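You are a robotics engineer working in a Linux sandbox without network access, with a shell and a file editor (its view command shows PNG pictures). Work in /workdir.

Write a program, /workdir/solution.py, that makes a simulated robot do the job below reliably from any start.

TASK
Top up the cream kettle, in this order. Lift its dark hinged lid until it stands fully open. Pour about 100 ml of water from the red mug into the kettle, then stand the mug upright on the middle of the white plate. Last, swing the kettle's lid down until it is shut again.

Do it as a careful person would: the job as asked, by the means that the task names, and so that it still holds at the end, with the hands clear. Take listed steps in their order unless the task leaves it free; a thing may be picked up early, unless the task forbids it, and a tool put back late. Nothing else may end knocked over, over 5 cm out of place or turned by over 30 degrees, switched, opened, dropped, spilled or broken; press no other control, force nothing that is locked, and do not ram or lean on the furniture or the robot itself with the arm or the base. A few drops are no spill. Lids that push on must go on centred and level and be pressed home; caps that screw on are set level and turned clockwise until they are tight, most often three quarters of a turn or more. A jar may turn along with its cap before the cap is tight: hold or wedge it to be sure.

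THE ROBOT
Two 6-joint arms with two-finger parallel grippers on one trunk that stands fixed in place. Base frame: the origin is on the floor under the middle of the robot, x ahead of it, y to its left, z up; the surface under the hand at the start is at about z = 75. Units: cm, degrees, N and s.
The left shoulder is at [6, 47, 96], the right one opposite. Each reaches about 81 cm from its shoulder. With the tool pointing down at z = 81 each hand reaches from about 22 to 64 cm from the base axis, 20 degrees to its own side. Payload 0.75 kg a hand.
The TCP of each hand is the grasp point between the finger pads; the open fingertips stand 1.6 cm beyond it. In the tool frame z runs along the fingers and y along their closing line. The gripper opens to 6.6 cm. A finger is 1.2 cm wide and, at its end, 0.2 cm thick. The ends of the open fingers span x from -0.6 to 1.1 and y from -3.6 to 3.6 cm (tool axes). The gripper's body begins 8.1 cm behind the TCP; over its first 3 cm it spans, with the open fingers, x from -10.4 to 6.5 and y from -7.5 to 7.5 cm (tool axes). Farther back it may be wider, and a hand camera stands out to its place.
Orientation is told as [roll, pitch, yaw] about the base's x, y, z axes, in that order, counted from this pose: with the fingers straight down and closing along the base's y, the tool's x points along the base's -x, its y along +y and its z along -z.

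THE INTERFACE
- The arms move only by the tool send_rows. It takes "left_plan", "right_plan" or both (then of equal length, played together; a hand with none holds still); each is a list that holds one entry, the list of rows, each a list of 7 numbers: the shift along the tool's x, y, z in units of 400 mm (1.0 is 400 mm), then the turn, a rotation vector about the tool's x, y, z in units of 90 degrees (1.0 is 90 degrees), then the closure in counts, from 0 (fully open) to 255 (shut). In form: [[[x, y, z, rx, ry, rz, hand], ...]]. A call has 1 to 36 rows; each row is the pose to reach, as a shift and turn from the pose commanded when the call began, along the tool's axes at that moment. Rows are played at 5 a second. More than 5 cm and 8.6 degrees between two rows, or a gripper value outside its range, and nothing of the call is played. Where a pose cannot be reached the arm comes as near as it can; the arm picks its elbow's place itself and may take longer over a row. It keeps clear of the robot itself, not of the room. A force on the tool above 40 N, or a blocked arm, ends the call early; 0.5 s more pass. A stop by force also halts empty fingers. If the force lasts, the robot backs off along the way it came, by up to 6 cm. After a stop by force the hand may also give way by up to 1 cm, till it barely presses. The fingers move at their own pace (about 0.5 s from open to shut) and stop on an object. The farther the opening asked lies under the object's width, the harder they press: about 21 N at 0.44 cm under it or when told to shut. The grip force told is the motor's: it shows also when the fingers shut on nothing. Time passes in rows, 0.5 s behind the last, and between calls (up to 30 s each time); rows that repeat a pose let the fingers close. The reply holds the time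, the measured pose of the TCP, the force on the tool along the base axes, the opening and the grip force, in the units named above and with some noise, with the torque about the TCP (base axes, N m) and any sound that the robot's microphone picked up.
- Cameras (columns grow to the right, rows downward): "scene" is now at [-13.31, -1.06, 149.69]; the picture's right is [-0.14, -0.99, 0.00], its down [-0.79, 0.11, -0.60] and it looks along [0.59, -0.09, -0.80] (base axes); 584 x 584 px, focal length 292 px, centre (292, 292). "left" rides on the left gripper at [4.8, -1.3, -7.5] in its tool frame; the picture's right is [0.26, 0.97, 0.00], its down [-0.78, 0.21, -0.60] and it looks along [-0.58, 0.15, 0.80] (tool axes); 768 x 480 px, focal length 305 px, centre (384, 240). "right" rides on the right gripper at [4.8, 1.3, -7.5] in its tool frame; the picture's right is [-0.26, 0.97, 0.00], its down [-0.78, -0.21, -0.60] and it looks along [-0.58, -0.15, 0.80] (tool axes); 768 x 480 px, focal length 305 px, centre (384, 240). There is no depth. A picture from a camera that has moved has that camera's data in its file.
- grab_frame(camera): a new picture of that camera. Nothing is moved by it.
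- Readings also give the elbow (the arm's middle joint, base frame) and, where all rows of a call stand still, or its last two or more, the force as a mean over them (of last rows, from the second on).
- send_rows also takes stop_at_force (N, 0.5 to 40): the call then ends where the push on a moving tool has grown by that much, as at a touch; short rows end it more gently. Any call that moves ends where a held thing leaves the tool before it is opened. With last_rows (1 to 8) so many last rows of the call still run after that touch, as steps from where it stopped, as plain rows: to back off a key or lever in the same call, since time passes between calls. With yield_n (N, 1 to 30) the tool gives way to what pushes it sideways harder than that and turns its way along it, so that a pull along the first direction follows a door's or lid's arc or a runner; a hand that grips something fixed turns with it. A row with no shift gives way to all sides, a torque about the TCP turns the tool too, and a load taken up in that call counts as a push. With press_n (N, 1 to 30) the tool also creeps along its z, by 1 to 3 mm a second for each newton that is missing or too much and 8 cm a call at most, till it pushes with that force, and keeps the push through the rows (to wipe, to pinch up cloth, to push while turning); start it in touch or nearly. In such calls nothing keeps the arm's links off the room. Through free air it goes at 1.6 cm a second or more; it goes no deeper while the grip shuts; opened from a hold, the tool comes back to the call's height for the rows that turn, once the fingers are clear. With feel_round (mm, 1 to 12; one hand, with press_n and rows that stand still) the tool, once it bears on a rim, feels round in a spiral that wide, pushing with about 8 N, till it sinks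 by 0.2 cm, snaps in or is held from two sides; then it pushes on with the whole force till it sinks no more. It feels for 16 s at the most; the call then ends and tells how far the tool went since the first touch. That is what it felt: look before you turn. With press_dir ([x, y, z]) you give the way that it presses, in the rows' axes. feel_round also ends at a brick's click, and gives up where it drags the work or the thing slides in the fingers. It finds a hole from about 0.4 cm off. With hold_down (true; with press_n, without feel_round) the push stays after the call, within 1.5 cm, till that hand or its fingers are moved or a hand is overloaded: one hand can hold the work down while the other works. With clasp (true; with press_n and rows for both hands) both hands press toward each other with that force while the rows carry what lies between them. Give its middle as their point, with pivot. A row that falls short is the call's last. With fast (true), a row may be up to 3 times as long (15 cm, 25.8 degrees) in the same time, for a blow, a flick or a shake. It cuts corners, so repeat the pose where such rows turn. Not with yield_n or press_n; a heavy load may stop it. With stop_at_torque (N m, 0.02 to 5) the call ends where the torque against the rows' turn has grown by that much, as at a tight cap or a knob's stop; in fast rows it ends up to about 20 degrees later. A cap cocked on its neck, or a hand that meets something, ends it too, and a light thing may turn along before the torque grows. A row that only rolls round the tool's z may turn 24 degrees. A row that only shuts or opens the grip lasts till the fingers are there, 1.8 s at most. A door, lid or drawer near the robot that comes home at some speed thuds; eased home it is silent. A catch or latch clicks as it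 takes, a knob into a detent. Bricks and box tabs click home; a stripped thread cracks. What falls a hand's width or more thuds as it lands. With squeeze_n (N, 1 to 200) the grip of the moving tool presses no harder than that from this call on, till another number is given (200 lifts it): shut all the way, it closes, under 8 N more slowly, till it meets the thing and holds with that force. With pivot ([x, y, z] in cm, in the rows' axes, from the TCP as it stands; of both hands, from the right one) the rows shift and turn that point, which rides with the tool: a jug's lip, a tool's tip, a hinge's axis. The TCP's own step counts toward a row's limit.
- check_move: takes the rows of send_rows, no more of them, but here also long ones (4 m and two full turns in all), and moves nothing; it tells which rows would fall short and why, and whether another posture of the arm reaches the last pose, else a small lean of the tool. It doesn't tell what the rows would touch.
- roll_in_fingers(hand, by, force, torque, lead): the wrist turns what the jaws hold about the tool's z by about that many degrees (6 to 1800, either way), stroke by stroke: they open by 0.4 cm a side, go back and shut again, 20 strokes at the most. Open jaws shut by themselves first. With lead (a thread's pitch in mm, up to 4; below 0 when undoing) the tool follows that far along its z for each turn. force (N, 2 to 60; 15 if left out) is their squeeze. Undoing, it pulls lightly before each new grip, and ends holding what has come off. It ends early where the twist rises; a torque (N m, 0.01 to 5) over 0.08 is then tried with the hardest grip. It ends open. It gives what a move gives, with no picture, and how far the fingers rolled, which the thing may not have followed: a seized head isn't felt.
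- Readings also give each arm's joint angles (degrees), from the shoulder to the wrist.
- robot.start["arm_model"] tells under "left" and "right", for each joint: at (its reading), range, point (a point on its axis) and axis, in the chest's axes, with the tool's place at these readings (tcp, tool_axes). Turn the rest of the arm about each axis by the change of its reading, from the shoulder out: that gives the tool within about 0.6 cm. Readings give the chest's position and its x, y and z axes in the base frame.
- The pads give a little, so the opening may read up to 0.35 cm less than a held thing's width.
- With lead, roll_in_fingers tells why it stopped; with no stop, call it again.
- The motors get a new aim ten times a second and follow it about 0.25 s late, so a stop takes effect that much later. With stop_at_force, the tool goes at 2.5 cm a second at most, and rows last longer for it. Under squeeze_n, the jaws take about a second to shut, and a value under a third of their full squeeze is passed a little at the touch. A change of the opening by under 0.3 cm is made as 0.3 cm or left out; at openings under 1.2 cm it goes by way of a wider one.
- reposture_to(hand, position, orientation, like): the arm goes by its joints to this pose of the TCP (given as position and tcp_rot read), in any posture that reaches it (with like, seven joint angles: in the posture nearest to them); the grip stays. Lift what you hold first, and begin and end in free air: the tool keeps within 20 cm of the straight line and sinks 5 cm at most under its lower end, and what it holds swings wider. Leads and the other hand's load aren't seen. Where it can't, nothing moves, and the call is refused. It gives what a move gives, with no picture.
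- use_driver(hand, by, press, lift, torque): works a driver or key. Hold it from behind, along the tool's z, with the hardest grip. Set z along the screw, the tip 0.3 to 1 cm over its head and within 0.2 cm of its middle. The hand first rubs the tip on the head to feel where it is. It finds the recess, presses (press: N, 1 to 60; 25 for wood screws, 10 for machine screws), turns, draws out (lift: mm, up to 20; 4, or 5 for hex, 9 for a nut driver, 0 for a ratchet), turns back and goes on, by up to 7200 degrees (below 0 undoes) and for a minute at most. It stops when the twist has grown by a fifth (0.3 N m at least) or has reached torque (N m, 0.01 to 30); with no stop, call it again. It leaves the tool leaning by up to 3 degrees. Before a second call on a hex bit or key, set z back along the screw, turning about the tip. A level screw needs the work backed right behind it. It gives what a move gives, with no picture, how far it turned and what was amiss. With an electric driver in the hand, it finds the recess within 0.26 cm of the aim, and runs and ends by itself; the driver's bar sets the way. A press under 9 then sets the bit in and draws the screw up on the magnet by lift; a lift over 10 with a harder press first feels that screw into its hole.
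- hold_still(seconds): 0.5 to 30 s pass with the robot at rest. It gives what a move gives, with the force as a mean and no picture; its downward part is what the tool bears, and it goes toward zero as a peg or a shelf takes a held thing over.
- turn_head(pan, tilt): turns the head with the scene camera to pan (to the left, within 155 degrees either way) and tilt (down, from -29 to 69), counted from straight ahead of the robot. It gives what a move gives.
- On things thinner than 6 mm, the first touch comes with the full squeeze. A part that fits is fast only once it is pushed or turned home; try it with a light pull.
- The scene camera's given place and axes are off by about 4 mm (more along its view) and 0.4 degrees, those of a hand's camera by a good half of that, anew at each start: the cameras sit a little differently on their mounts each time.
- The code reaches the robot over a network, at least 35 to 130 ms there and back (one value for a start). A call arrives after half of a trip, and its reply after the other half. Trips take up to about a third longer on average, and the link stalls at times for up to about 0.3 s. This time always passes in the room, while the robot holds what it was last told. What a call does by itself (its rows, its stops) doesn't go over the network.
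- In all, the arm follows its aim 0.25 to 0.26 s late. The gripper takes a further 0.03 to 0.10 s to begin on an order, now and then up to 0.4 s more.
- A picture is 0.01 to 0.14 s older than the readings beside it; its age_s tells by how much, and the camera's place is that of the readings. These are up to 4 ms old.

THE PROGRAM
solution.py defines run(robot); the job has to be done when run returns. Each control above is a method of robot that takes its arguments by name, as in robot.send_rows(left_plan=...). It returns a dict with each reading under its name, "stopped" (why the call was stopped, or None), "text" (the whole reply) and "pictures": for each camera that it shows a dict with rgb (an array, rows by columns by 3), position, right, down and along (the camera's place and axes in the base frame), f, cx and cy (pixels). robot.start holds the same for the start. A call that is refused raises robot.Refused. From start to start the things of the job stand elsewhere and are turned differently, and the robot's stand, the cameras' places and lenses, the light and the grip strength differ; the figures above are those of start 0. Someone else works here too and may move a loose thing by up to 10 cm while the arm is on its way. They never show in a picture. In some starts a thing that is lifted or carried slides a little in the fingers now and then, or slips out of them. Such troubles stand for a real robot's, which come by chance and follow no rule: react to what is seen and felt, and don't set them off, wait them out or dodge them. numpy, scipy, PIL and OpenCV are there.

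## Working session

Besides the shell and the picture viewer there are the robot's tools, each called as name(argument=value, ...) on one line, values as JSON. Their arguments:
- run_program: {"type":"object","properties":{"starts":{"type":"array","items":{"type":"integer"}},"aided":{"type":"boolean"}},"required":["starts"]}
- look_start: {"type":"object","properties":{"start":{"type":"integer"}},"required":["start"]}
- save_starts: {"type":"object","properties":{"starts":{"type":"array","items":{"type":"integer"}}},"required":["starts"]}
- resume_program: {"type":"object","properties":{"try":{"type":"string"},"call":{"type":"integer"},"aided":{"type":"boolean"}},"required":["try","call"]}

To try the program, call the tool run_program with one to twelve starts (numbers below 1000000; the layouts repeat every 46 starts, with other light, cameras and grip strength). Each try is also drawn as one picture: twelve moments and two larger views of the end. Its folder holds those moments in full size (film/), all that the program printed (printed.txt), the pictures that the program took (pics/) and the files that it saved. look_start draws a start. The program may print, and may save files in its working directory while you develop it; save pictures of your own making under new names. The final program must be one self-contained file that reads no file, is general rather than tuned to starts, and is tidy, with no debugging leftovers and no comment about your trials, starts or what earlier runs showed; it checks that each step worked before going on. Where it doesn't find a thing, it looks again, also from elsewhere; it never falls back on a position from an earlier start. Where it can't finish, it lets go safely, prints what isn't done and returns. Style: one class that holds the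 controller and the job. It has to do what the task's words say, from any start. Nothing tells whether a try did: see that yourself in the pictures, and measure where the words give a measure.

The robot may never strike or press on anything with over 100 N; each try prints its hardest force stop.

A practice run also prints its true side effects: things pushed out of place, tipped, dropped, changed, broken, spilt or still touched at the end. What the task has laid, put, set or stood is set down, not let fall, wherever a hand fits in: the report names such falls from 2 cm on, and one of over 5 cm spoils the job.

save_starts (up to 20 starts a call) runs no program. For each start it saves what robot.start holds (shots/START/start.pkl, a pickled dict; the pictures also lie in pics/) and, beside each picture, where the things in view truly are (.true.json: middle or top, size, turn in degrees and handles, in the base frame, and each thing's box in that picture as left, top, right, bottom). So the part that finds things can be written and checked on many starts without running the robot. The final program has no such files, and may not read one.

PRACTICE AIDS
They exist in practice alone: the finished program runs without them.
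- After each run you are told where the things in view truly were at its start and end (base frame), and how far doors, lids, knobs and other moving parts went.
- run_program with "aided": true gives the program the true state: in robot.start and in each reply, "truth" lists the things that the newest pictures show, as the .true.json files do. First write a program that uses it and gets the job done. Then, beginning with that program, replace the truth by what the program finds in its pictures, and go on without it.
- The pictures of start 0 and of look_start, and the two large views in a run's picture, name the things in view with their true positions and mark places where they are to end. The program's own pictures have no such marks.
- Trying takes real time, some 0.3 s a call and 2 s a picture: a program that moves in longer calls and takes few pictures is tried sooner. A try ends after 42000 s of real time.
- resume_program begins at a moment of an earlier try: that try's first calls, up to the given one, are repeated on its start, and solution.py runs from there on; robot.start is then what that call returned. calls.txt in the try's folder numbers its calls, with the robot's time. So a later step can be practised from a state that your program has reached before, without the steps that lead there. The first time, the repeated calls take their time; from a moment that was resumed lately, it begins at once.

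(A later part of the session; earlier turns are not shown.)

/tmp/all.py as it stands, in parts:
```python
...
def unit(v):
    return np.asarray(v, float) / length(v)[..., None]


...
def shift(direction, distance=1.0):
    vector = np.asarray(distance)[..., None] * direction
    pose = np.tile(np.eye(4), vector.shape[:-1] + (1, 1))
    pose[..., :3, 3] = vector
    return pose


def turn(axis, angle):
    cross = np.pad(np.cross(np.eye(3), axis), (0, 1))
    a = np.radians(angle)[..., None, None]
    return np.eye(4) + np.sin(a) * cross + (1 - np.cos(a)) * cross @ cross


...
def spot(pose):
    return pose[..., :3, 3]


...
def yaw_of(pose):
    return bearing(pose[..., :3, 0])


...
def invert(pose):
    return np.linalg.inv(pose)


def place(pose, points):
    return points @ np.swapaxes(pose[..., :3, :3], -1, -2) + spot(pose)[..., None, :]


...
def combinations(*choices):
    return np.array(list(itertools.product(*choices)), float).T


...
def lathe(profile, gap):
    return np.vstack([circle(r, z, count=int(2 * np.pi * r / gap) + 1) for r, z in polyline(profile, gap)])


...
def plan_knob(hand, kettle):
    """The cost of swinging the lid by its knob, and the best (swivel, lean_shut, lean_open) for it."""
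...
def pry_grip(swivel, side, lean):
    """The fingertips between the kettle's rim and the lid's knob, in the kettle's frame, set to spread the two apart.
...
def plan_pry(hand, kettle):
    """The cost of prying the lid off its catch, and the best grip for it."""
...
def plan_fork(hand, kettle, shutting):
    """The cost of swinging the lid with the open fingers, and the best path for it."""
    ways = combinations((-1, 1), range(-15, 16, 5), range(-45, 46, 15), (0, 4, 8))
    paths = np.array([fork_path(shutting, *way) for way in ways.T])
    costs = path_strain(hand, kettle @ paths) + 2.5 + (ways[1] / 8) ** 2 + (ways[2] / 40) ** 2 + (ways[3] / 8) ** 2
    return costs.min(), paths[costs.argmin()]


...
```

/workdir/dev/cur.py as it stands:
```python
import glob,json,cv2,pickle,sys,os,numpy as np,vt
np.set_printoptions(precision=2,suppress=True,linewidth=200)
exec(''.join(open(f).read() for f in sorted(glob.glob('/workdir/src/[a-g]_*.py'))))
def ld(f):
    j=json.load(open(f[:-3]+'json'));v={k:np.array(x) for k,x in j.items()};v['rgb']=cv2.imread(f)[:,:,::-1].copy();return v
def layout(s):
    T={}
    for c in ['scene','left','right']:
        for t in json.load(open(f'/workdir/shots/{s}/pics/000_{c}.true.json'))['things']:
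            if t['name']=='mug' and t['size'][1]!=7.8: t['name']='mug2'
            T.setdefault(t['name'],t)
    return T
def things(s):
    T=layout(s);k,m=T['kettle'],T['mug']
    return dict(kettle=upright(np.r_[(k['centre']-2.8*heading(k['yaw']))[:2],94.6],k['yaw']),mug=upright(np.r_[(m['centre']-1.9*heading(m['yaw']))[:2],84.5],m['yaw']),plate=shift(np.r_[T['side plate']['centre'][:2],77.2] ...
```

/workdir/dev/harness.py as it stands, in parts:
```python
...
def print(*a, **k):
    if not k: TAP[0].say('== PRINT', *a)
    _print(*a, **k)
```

View /workdir/v/a.png

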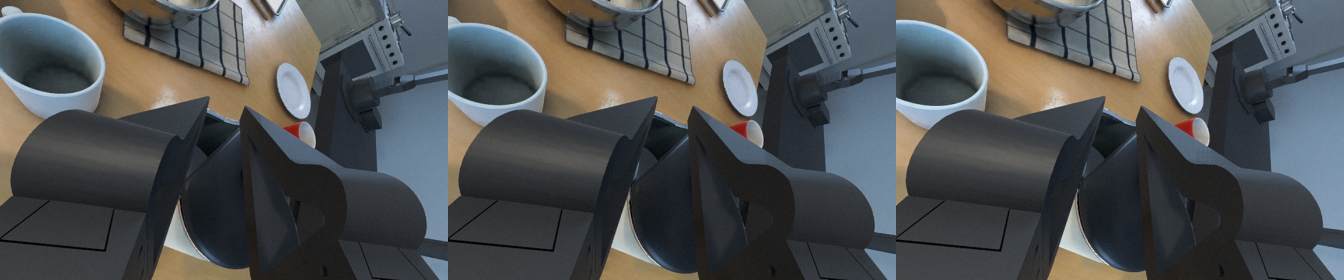

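```bash
cd /workdir/dev; python3 q41.py 037 041 043 045 046 050 054 055 | sed -E 's/_start/_/; s/ +/ /g; s/\[ /[/g' | awk '{l=$8<0?-$8:$8; if (l>=35) print}' | cut -c1-150; cat > q73.py <<'E'
from cur import *
sw,sd,ln=combinations(range(-40,41,5),(-1,1),range(-70,71,5));G=pry_grip(sw,sd,ln)
for s in range(46):
    K=things(s)['kettle'];o=[]
    for h in SHOULDERS:
        c,g=plan_pry(h,K);i=np.abs(G-g).sum((1,2)).argmin();o.append((c,'%s %.1f sw%d ln%d'%(h[0],c,sw[i],ln[i])))
    if min(o)[0]>2.5: print(s,'yaw %.0f'%yaw_of(K),*[x[1] for x in o if x[0]<100],'| knob %.1f'%min(plan_knob(h,K)[0] for h in SHOULDERS),'fork %.1f'%min(plan_fork(h,K,False)[0] for h in SHOULDERS))
E
python3 q73.py
```

```text
037_50 l sw -10 sd -1 ln 35 before [0.1 0.1 -0.1] after [-0. 0.3 0.8] Kerr [-0.4 0.4 0.1] 5 w 4.83 lid 8.9 2.9 lev 0
041_64 r sw -10 sd -1 ln 40 before [0.3 0.2 0.2] after [0.1 -0.2 1.1] Kerr [-0.9 0.1 -0.3] 4 w 4.67 lid 13.3 2.8 lev 0
043_102 l sw 40 sd 1 ln 50 before [-0.3 -0. 0.6] after [0.1 0.5 1. ] Kerr [-0.6 -0. -0. ] 2 w 4.61 lid 0.0 0.0 lev 0
043_102 l sw 40 sd 1 ln 45 before [0.1 0. 0.2] after [0.4 0.5 1. ] Kerr [-1. -0.3 0.1] 1 w 4.63 lid -0.0 -0.0 lev 0
043_102 l sw 40 sd 1 ln 45 before [-0.1 0.2 0.4] after [-0.1 0.3 1.1] Kerr [-0.5 -0.1 -0. ] -0 w 4.63 lid 3.9 3.7 lev 0
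043_113 r sw 0 sd -1 ln 35 before [0.2 0.1 0.1] after [0. -0.1 1.1] Kerr [0.2 -0.4 -0.4] 3 w 4.52 lid 12.8 2.9 lev 0
043_76 l sw -10 sd -1 ln 35 before [0.1 0. 0. ] after [0.1 -0. 1. ] Kerr [0.3 -0.1 0.2] -2 w 4.73 lid 9.8 2.9 lev 0
043_78 l sw 10 sd 1 ln 35 before [-0.1 -0.2 0. ] after [-0.1 -0.2 1. ] Kerr [-0.3 0.3 -0. ] 2 w 4.79 lid 9.3 2.8 lev 0
045_102 l sw 35 sd 1 ln 55 before [-0.1 -0. 0.3] after [0.1 0.1 0.5] Kerr [-0.6 -0.2 -0.1] 1 w 3.38 lid 0.4 2.6 lev 1
045_102 l sw 40 sd 1 ln 55 before [-0. 0. 0.4] after [0.1 0.1 0.4] Kerr [-0.6 -0.1 -0.1] 1 w 3.24 lid 0.2 2.4 lev 1
045_102 l sw 35 sd 1 ln 55 before [-0.1 0.2 0.3] after [-0. 0.3 0.5] Kerr [-0.6 -0.1 -0.1] 1 w 3.0 lid 0.2 2.6 lev 1
045_102 l sw 35 sd 1 ln 55 before [-0.2 0.2 0.3] after [-0.4 -0.1 0.3] Kerr [-0.6 -0.1 -0.2] 1 w 4.78 lid 2.9 2.7 lev 0
046_56 l sw 35 sd 1 ln 55 before [-0.2 0. 0.1] after [-0.1 0.3 0.4] Kerr [-0.8 -0.9 -0. ] 0 w 3.18 lid 0.2 2.3 lev 1
046_56 l sw 40 sd 1 ln 55 before [-0. 0.1 0.4] after [0. 0.3 0.4] Kerr [-0.8 -0.9 -0.1] 0 w 3.25 lid 0.2 2.8 lev 1
046_56 l sw 40 sd 1 ln 55 before [-0.1 0. 0.3] after [0.1 0.2 0.4] Kerr [-0.8 -0.9 -0.1] -0 w 3.29 lid 0.2 2.6 lev 1
046_56 l sw 40 sd 1 ln 55 before [-0.1 -0. 0.3] after [-0.2 -0.2 0.5] Kerr [-0.8 -0.9 -0.1] 1 w 4.76 lid 2.9 2.8 lev 0
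050_95 r sw -25 sd -1 ln 55 before [-0.1 -0. 0. ] after [0. -0.1 0.7] Kerr [-0.1 0.2 -0.3] 1 w 4.17 lid 6.5 2.0 lev 0
050_99 l sw -15 sd -1 ln 50 before [0. -0.1 0.1] after [-0.2 0.3 0.9] Kerr [-0.6 0.1 -0.1] -2 w 4.67 lid 7.6 2.9 lev 0
054_36 l sw 35 sd 1 ln 55 before [-0.1 0. 0.4] after [-0.1 -0.1 0.4] Kerr [-0.8 0.1 -0.1] 0 w 4.74 lid 2.9 2.1 lev 0
054_37 l sw 35 sd 1 ln 55 before [-0.1 0.1 0.2] after [-0. 0.1 0.3] Kerr [0.5 0.4 0. ] 2 w 3.23 lid 0.1 2.9 lev 1
054_45 l sw 40 sd 1 ln 55 before [-0.1 -0.2 0. ] after [-0. -0.5 0.5] Kerr [-0.6 -1. 0.1] 0 w 4.74 lid 4.1 2.9 lev 0
2 yaw 112 l 4.4 sw-25 ln50 r 5.4 sw5 ln60 | knob 0.3 fork inf
3 yaw 146 l 15.3 sw40 ln70 r 6.6 sw-20 ln-60 | knob 0.4 fork inf
7 yaw 109 l 2.9 sw-20 ln45 | knob 0.2 fork inf
10 yaw -173 l 6.7 sw35 ln55 | knob 0.9 fork inf
18 yaw 115 l 6.7 sw-35 ln55 r 2.9 sw-5 ln50 | knob 0.6 fork inf
34 yaw 175 l 4.6 sw25 ln50 | knob 0.1 fork inf
36 yaw 162 l 6.5 sw35 ln55 | knob 0.5 fork inf
37 yaw 154 l 7.0 sw-35 ln55 | knob 0.8 fork inf
45 yaw 158 l 7.2 sw35 ln55 | knob 0.6 fork inf
```

```bash
cd /workdir/dev; cat > pm.py <<'E'
from cur import *
ring=lathe([(5.65,-1.5),(5.65,0),(6.0,0)],.06);ring=ring[ring[:,0]<-2]
dome=lathe([(0,1.35),(2.5,1.2),(4.5,.8),(LID_R,.35),(LID_R,.05)],.12);dome=dome[(dome[:,0]>LID_CUT_X)&(dome[:,0]<1)]
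knob=KNOB+lathe([(0,.45),(.9,.45),(1.17,0.1),(1.17,-.1),(.9,-.45),(.4,-.6),(.4,-1.3)],.06)
def wedge(P):
    t=1.6-P[:,2];u=np.minimum(t/5.8,1)
    return np.minimum(t,np.minimum(P[:,0]+.35+1.95*u,.85+1.5*u-P[:,0])),.2+2.2*u
def pen(P,op):
    m,th=wedge(P);y=np.abs(P[:,1])-op/2
    return ((m>0)&(y>-.03)&(y<th+.03)).any()
def touch(P,s,op):
    m,th=wedge(P);g=np.where((m>0)&(s*P[:,1]>op/2),s*P[:,1]-th,9);i=g.argmin();return g[i],i
ALL=np.vstack([ring[::3],dome,knob[::3]])
def trial(T,op=2.0,out=unit(np.array([-2.1,0,2.8]))):
    """lift at rest, angle at rim, angle at knob, lever, opening at contact"""
    P=place(invert(T),ALL);o=T[:3,:3].T@out;k=0
    for q in np.arange(1.5,-.01,-.1):
        if pen(P-q*o,op): k=q+.1;break
    T=shift(out,k)@T;I=invert(T);s=np.sign(T[:3,1]@(KNOB-spot(T)));R,K,D=(place(I,c) for c in (ring,knob,dome))
    (a,i),(b,j)=touch(R,-s,op),touch(K,s,op)
    if a>3 or b>3 or touch(D,-s,op)[0]<a: return k,90,90,0,9
    ab=unit(K[j]-R[i]);A=[]
    for C,sg in ((R,-s),(K,s)):
        g=[(min(touch(C-.15*e,sg,op-1)[0],4)-min(touch(C+.15*e,sg,op-1)[0],4))/.3 for e in (X,Z)]
        n=unit(np.array([-g[0],sg,-g[1]]));A.append(np.degrees(np.arccos(np.clip(n@ab*sg*s,-1,1))))
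    return k,A[0],A[1],np.cross(knob[j]-HINGE,unit(knob[j]-ring[i]))[1],a+b
E=np.random.default_rng(1).normal(0,[.28,.28,.2],(40,3))
def stats(T,op=2.0,n=40): return np.array([trial(shift(e)@T,op) for e in E[:n]])
def old(sw,sd,ln,slope):
    return shift(X,-(sw/48)**2)@shift(KNOB)@turn(Z,sw)@shift(np.array([-2.6,0,-1.6]))@turn(Y,180-slope)@turn(Z,90*sd)@turn(Y,ln)@shift(np.array([-PAD[0],0,-.85]))
if __name__=='__main__':
    for a in ((0,1,0,38),(10,1,35,38),(40,1,47,38),(35,1,55,26),(25,1,50,29),(-15,-1,50,29)):
        S=stats(old(*a));m=S[:,1:3].max(1);print(a,np.array(trial(old(*a))),'P',[(m<t).mean().round(2) for t in (35,45,55,65)])
E
time python3 pm.py | sed 's/np.float64//g'
```

```text
(0, 1, 0, 38) [ 0.1  20.59 26.63  7.19  2.74] P [(0.98), (0.98), (0.98), (0.98)]
(10, 1, 35, 38) [ 0.3  30.15 19.87  7.02  2.67] P [(0.95), (0.98), (0.98), (0.98)]
(40, 1, 47, 38) [ 0.5  36.63 30.71  6.42  2.93] P [(0.02), (0.75), (0.75), (0.85)]
(35, 1, 55, 26) [ 0.4  37.31 37.48  6.67  2.77] P [(0.0), (0.5), (0.52), (0.52)]
(25, 1, 50, 29) [ 0.4  31.55 29.26  6.79  2.76] P [(0.8), (0.95), (0.98), (0.98)]
(-15, -1, 50, 29) [ 0.5  30.52 30.17  7.05  2.79] P [(0.78), (0.92), (0.95), (0.95)]
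real	0m0.936s
user	0m1.103s
sys	0m0.028s
```

```bash
cd /workdir; wc -l src/*.py
```

```text
  226 src/a_geom.py
  133 src/b_arm.py
  303 src/c_vision.py
  228 src/d_plan.py
  277 src/e_ctrl.py
   80 src/f_lid.py
  196 src/g_job.py
 1443 total
```

```bash
cd /workdir; cat src/f_lid.py
```

```text
    # ------------------------------------------------------------ the lid

    def prepare(self, purpose, plans):
        """Looks at the kettle with the hand that has the best of some plans for it, then plans anew for what it saw."""
        hand, = best_plan([(plan[0], hand) for hand in SHOULDERS for plan in plans(hand, self.things["kettle"])], purpose)
        self.inspect(hand, "kettle")
        return hand, *best_plan(plans(hand, self.things["kettle"]), purpose)

    def unlatch(self):
        """Spreads the lid off its catch, which may hold more than the kettle weighs, and levers if the fingers stall."""
        hand, grip = self.prepare("free the lid", lambda hand, kettle: [plan_pry(hand, kettle)])
        if self.lid_angle == LID_OPEN:
            return
        self.reach(hand, "kettle", OUT_OF_SPOUT @ grip, grip, PRY_OPENING)
        kettle, rim, freed = self.things["kettle"], -MOUTH_R * X, 3.95
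        rise = 1 - softness(hand, kettle)
        self.grip(hand, 4.8, rise=rise)
        for angle in range(5, 26, 5):
            if self.width(hand) < freed:
                self.move(hand, [kettle @ shift(rim + rise * Z) @ turn(Y, -angle) @ shift(-rim) @ grip], 0.4, touching=True)
        if self.width(hand) < freed:
            raise RuntimeError("the lid's catch didn't give")
        self.lid_angle = LID_AJAR
        self.let_go()

    def swing_by_knob(self, hand, grip, angle):
        hold = knob_grip(self.lid_angle, *grip)
        self.reach(hand, "kettle", hold @ BACK, hold, KNOB_OPENING)
        self.pinch(hand, 1.85, 2.9)
        self.grip(hand, min(self.width(hand), 2.18) - 0.12)  # lightly, so that the knob can pivot
        arc = np.linspace(self.lid_angle, angle + 3.5 * np.sign(angle - self.lid_angle), 20)
        self.move(hand, self.things["kettle"] @ knob_grip(arc[1:], *grip), 0.5, touching=True)
        self.let_go()

    def swing_by_fork(self, hand, path, _):
        self.reach(hand, "kettle", path[0], path[6], FORK_OPENING)
        self.way_out = FORK_OPENING, BACK
        for stage in path[7:].reshape(-1, 6, 4, 4):
            self.move(hand, self.things["kettle"] @ stage, 0.35, touching=True)
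        self.way_out = None

    def swing_lid(self, angle):
        hand, way, swing = self.prepare("swing the lid", lambda hand, kettle: [
            (*plan_knob(hand, kettle), self.swing_by_knob), (*plan_fork(hand, kettle, angle < LID_OPEN), self.swing_by_fork)])
        if self.lid_angle == angle:
            return
        try:
            swing(hand, way, angle)
        finally:
            self.lid_angle = LID_OPEN  # keep clear of it till it has been seen
        self.inspect(hand, "kettle")
        if self.lid_angle != angle:
            raise RuntimeError("the lid didn't follow the hand")

    def open_lid(self):
        if min(plan_pry(hand, self.things["kettle"])[0] for hand in SHOULDERS) < TOO_COSTLY:
            self.unlatch()
        self.swing_lid(LID_OPEN)
        self.clicked = False

    def shut_lid(self):
        if self.lid_angle == LID_OPEN:
            self.swing_lid(LID_AJAR)
        elif self.clicked:
            return
        hand, touch = self.prepare("press the lid home", lambda hand, kettle: [plan_press(hand, kettle)])
        if self.lid_angle == LID_OPEN:
            raise RuntimeError("the lid is still up")
        self.reach(hand, "kettle", shift(Z, 5) @ touch, shift(Z, 1) @ touch, 0)
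        on_lid = self.things["kettle"] @ touch
        for depth in np.arange(1, 6) * softness(hand, on_lid):
            self.move(hand, [shift(Z, -depth) @ on_lid], 0.3, touching=True)
            if self.clicked:
                break
        self.move(hand, [shift(Z, 1) @ on_lid], 0.4, touching=True)
        self.let_go()
        if not self.clicked:
            raise RuntimeError("the lid didn't click home")
        self.park()
```

```bash
cd /workdir; cat src/d_plan.py
```

```text
# ---------------------------------------------------------------- grips and paths

PAD, FINGERTIP = np.array([0.2, 0, 0.7]), np.array([0.2, 0, 1.6])
RIM_DEPTH = 2.1
TOO_COSTLY = 25.0
BACK = shift(Z, -4.5)  # in the tool's frame
OVER_RIM = shift(Z, 7.5)  # in the mug's frame
OUT_OF_SPOUT = shift(np.array([-2.1, 0, 2.8]))  # in the kettle's frame
PRY_OPENING, KNOB_OPENING, FORK_OPENING, RIM_OPENING = 2.0, 4.6, 5.6, 3.2


def path_strain(hand, paths):
    """The worst strain along each path; a path on which a joint would have to go the other way round is ruled out."""
    jumps = np.abs(np.diff(joints_of(hand, paths), axis=-2)).max((-1, -2))
    return np.where(jumps < 100, strain(hand, paths).max(-1), np.inf)


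def cheapest(costs, further_cost):
    """The index and total of the cheapest choice; further costs are worked out only while they can matter."""
    best = 0, np.inf
    for index in np.argsort(costs):
        if costs[index] >= min(best[1], TOO_COSTLY):
            break
        best = min(best, (index, costs[index] + further_cost(index)), key=lambda choice: choice[1])
    return best


def knob_grip(lid_angle, swivel, lean_shut, lean_open):
    """The tool on the lid's knob, in the kettle's frame; the knob may pivot between the pads as the lid rises."""
    lean = lean_shut + (lean_open - lean_shut) * ramp(lid_angle, 0, LID_OPEN)
    return lid_pose(lid_angle) @ shift(KNOB) @ turn(Z, swivel) @ DOWN @ turn(Y, lean) @ shift(-PAD)


def plan_knob(hand, kettle):
    """The cost of swinging the lid by its knob, and the best (swivel, lean_shut, lean_open) for it."""
    leans = range(-50, 51, 10)
    grips = combinations(range(0, 360, 10), leans, leans)
    paths = kettle @ knob_grip(np.linspace(0, LID_OPEN + 6, 8), *grips[..., None])
    paths = np.concatenate([paths[:, :1] @ BACK, paths, paths[:, -1:] @ BACK], 1)
    pivoting = np.abs(grips[2] - grips[1])
    costs = path_strain(hand, paths) + (pivoting / 45) ** 2 + ((grips[1] - 10) / 45) ** 2 + (grips[2] / 55) ** 4
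    room, body = cKDTree(place(kettle, kettle_shape(0.7)[0])), hand_shape(2.0)
    index, cost = cheapest(costs, lambda i: crowding(hand, paths[i], room, body, 4.0).max())
    return cost, grips[:, index]


def pry_grip(swivel, side, lean):
    """The fingertips between the kettle's rim and the lid's knob, in the kettle's frame, set to spread the two apart.

    Fingers that lean far over rest higher on the rim, so they have to spread more level to meet the knob.
    """
    off_lid_edge, slope = shift(X, -(swivel / 48) ** 2), 38 - 14 * ramp(np.abs(lean), 35, 58)
    return (off_lid_edge @ shift(KNOB) @ turn(Z, swivel) @ shift(np.array([-2.6, 0, -1.6])) @ turn(Y, 180 - slope)
            @ turn(Z, 90 * side) @ turn(Y, lean) @ shift(np.array([-PAD[0], 0, -0.85])))


def plan_pry(hand, kettle):
    """The cost of prying the lid off its catch, and the best grip for it."""
    swivel, side, lean = combinations(range(-40, 41, 5), (-1, 1), range(-70, 71, 5))
    grips = pry_grip(swivel, side, lean)
    costs = path_strain(hand, kettle @ np.stack([OUT_OF_SPOUT @ grips, grips], 1))
    costs += (swivel / 20) ** 2 + (lean / 35) ** 2 + (lean / 55) ** 8
    return costs.min(), grips[costs.argmin()]


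def plan_press(hand, kettle):
    """The cost of setting the shut fingertips on the lid beside its knob, and the best pose for it."""
    beside, swivel, lean = combinations((-2.4, 2.4), range(0, 360, 15), range(-50, 51, 10))
    touches = shift(np.array([-3.0, 0, 1.0])) @ shift(Y, beside) @ turn(Z, swivel) @ DOWN @ turn(Y, lean) @ shift(-FINGERTIP)
    paths = kettle @ np.stack([touches @ BACK, touches], 1)
    costs = (path_strain(hand, paths) + (lean / 30) ** 2 + ramp(joints_of(hand, paths[:, 1])[:, 2], 90, 50)
             + crowding(hand, paths[:, 1], cKDTree(place(kettle, KNOB[None])), hand_shape(1.0, 0), 2.0))
    return costs.min(), touches[costs.argmin()]


def fork_path(shutting, side, lean_shut, lean_open, flatter):
    """The open fingers astride the lid's front edge, in the kettle's frame: the lower one goes in at the spout.

    Each stage gives the lid's angle, the lower fingertip's x and z in the lid's frame, and the fingers' slope. To
    shut the lid the fork sits deeper, so that the upper finger draws it over. For a kettle that is hard to reach, the
    hand leans sideways or slopes less.
    """
    gap = [(LID_AJAR, -8.5, 4.3, 55), (LID_AJAR, -5.4, 0.4, 55), (LID_AJAR, -3.7, -1.2, 55), (14, -2.2, -1.5, 50)]
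    if shutting:
        stages = (gap + [(45, -1.6, -0.5, 50), (LID_OPEN, 1.0, -0.9, 55), (LID_OPEN, -6.5, -2.2, 55)])[::-1]
    else:
        stages = gap + [(45, -1.6, 0, 42), (LID_OPEN + 2, -2.0, 0, 35), (LID_OPEN, -5.0, -3.5, 35)]
    angle, x, z, slope = ndimage.zoom(np.array(stages, float), ((6 * len(stages) - 5) / len(stages), 1), order=1).T
    tips = spot(lid_pose(angle) @ shift(X, x) @ shift(Z, z))
    raised = ramp(angle, 14, LID_OPEN)
    return (shift(tips) @ turn(Y, 90 + slope - flatter * raised) @ shift(np.array([-FORK_OPENING / 2, 0, 0])) @ turn(Z, 90 * side)
            @ turn(Y, lean_shut + (lean_open - lean_shut) * raised) @ shift(-FINGERTIP))


def plan_fork(hand, kettle, shutting):
    """The cost of swinging the lid with the open fingers, and the best path for it."""
    ways = combinations((-1, 1), range(-15, 16, 5), range(-45, 46, 15), (0, 4, 8))
    paths = np.array([fork_path(shutting, *way) for way in ways.T])
    costs = path_strain(hand, kettle @ paths) + 2.5 + (ways[1] / 8) ** 2 + (ways[2] / 40) ** 2 + (ways[3] / 8) ** 2
    return costs.min(), paths[costs.argmin()]


def rim_grip(azimuth, side, lean):
    """The tool pinching the mug's wall, in the mug's frame; a positive lean brings the camera over the mug."""
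    return (turn(Z, azimuth) @ shift(np.array([(MUG_R + MUG_INNER_R) / 2, 0, -RIM_DEPTH])) @ turn(Z, 90 * side)
            @ DOWN @ turn(Y, lean) @ shift(X, -PAD[0]))


def rim_grips(hand, mug, room):
    """Grips all round a standing mug, and what each costs."""
    azimuth, side, lean = combinations(range(60, 301, 30), (-1, 1), (-28, -14, 0, 12))
    grips = rim_grip(azimuth, side, lean)
    paths = mug @ np.stack([OVER_RIM @ grips, grips], 1)
    return grips, path_strain(hand, paths) + crowding(hand, paths, room, hand_shape(2.0), 4.5).max(1) + (lean / 30) ** 2


def on_edge(mug, toward, tilt):
    """A standing mug tipped toward a heading over the edge of its foot."""
    foot = spot(mug) + MUG_R * heading(toward) - MUG_HEIGHT * Z
    return shift(foot) @ turn(heading(toward + 90), tilt) @ shift(-foot) @ mug


def kept_at(tilt):
    """How much water stays in the mug at a tilt."""
    across = (np.arange(200) - 99.5) / 100 * MUG_INNER_R
    slope = np.radians(tilt)[..., None]
    depths = np.maximum(MUG_DEPTH + BRIM / np.cos(slope) - (MUG_INNER_R + across) * np.tan(slope), 0)
    return ML_PER_CM * np.average(depths, -1, np.sqrt(MUG_INNER_R ** 2 - across ** 2))


def pouring_tilts(volume, keep):
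    """Five tilts: one that is safe for carrying, then from just short of the first water on till keep is left."""
    tilts = np.arange(89.0, -1, -1)
    brimming, last = np.interp([volume, keep], kept_at(tilts), tilts)
    ready = min(brimming - 9, 55)
    return np.r_[ready - 18, np.linspace(ready, last, 4)]


def pouring(hand, kettle, tilts, aim, lip, least_height, drawn_back):
    """The mug tipping toward a heading over the point of its rim at the azimuth lip, which stays over the kettle.

    At the first tilts, before water comes, it keeps back a little and may be drawn toward the shoulder.
    """
    slope, dry = np.radians(np.maximum(tilts, 30)), ramp(tilts, tilts[0] + 17, tilts[0])
    past_middle, off_lid = 0.6 - 3 * dry, np.interp(least_height, [6.5, 12.5], [2, 0.5]) * np.sin(np.radians(aim))
    height = np.maximum((MOUTH_R + past_middle) / np.tan(slope) + 2.4 / np.sin(slope), least_height)
    return (shift(unit(SHOULDERS[hand] - spot(kettle)), drawn_back * dry) @ kettle @ turn(Z, aim) @ shift(X, past_middle)
            @ shift(Y, off_lid) @ shift(Z, height) @ turn(Y, tilts) @ shift(X, -MUG_R) @ turn(Z, -lip))


def plan_pour(hand, kettle, mug, grip, tilts, room):
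    """The cost of pouring from a mug with a grip, and the best (aim, lip, least_height, drawn_back) for it."""
    ways = combinations(range(0, 360, 10), range(75, 286, 15), (3.5, 6.5, 9.5, 12.5, 15.5), (0, 6))
    askew = np.abs(wrap(ways[1] - bearing(-spot(grip))))
    ways, askew = ways[:, askew < 95], askew[askew < 95]
    paths = pouring(hand, kettle, tilts, *ways[..., None]) @ grip
    costs = (path_strain(hand, paths) + (askew / 90) ** 2 + (ways[2] - 3.5) / 4 + ways[3] / 20
             + np.abs(joints_of(hand, paths[:, 0]) - joints_of(hand, mug @ grip)).max(1) / 300)
    body = np.vstack([hand_shape(2.5, 0.5), place(invert(grip), mug_shape(1.6)[0])])
    index, cost = cheapest(costs, lambda i: crowding(hand, paths[i], room, body, 3.0).max())
    return cost, ways[:, index]


def plan_take(hand, kettle, mug, tilts, room):
    """The cost of taking a standing mug and pouring from it, and the best grip for both."""
    grips, costs = rim_grips(hand, mug, room)
    index, cost = cheapest(costs, lambda i: plan_pour(hand, kettle, mug, grips[i], tilts, room)[0])
    return cost, grips[index]


def plan_carry(hand, mug, goal, room):
    """The cost of carrying a standing mug to a goal, and the best grip for it."""
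    grips, costs = rim_grips(hand, mug, room)
    costs += rim_grips(hand, goal, room)[1] + np.abs(joints_of(hand, goal @ grips) - joints_of(hand, mug @ grips)).max(1) / 200
    return costs.min(), grips[costs.argmin()]


def best_plan(plans, purpose):
    """The cheapest of some (cost, ...) plans, without its cost."""
    cost, *plan = min(plans, key=lambda plan: plan[0])
    if cost >= TOO_COSTLY:
        raise RuntimeError(f"no arm reaches well enough to {purpose}")
    return plan


def viewpoints(hand, name, thing, camera_in_tool, room, count):
    """Tool poses from which the hand camera sees a thing well, with the wrist in postures as unlike as can be."""
    slants = (22, 30, 38) if name == "mug" else (10, 25, 40, 55)
    around, slant, distance, roll, higher, aside = combinations(range(0, 360, 20), slants, (16, 19, 24), range(0, 360, 30),
                                                                (0, 10, 20), (-22, 0, 22))
    cameras = (thing @ turn(Z, around) @ turn(Y, slant) @ shift(Z, distance) @ DOWN @ turn(Z, roll)
               @ turn(Y, aside) @ turn(X, -higher))
    tools = cameras @ invert(camera_in_tool)
    sight_lines = np.linspace(spot(cameras), spot(thing), 14)[:-3]
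    costs = (strain(hand, tools) + np.abs(distance - 19) / 7 + np.abs(higher - 10) / 16 + np.abs(aside) / 35
             + ramp(slant, 40, 70) + unease(ramp(room.query(sight_lines, distance_upper_bound=3)[0].min(0), 0.8, 2)))
    if name == "kettle":  # from over the handle, the knob hides the spout
        costs += 0.5 * ramp(slant * np.cos(np.radians(around)), 20, 35)
    for limit in (0.4, 1, 1.6, 2.5, 5):
        good = costs < limit
        good[good] = costs[good] + crowding(hand, tools[good], room, hand_shape(2.5, FULL_OPENING), 6.0) < limit
        if good.sum() > 3 * (count - 1):
            break
    tools = tools[good]
    if len(tools) < count:
        raise RuntimeError(f"the {hand} hand can't get a look")
    postures = joints_of(hand, tools) * [0, 0, 0, 1, 1.5, 0.4]
    chosen = [length(postures - postures.mean(0)).argmin()]
    while len(chosen) < count:
        chosen.append(length(postures[:, None] - postures[chosen]).min(1).argmax())
    return tools[sorted(chosen, key=lambda index: postures[index, 5])]


def fit_offsets(hand, joints, seen_from_tool, guess):
    """The joints' zero errors and the camera's shift that make sightings of a standing thing agree, and the misses."""
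    def sightings(x):
        return tool_of(hand, joints + x[:6]) @ shift(x[6:]) @ seen_from_tool

    def residuals(x):
        poses = sightings(x)
        middle, yaws = spot(poses).mean(0), wrap(yaw_of(poses) - yaw_of(guess))
        return np.r_[(spot(poses) - middle).ravel() / 0.15, (middle - spot(guess)) / [1.0, 1.0, 0.1],
                     np.degrees(poses[:, :2, 2]).ravel() / 3, yaws / 8, x / [2.5, 0.7, 0.7, 4, 2, 2.5, 0.25, 0.25, 0.3]]

    x = optimize.least_squares(residuals, np.zeros(9), loss="soft_l1").x
    return x[:6], x[6:], length(spot(sightings(x)) - np.median(spot(sightings(x)), 0))
```

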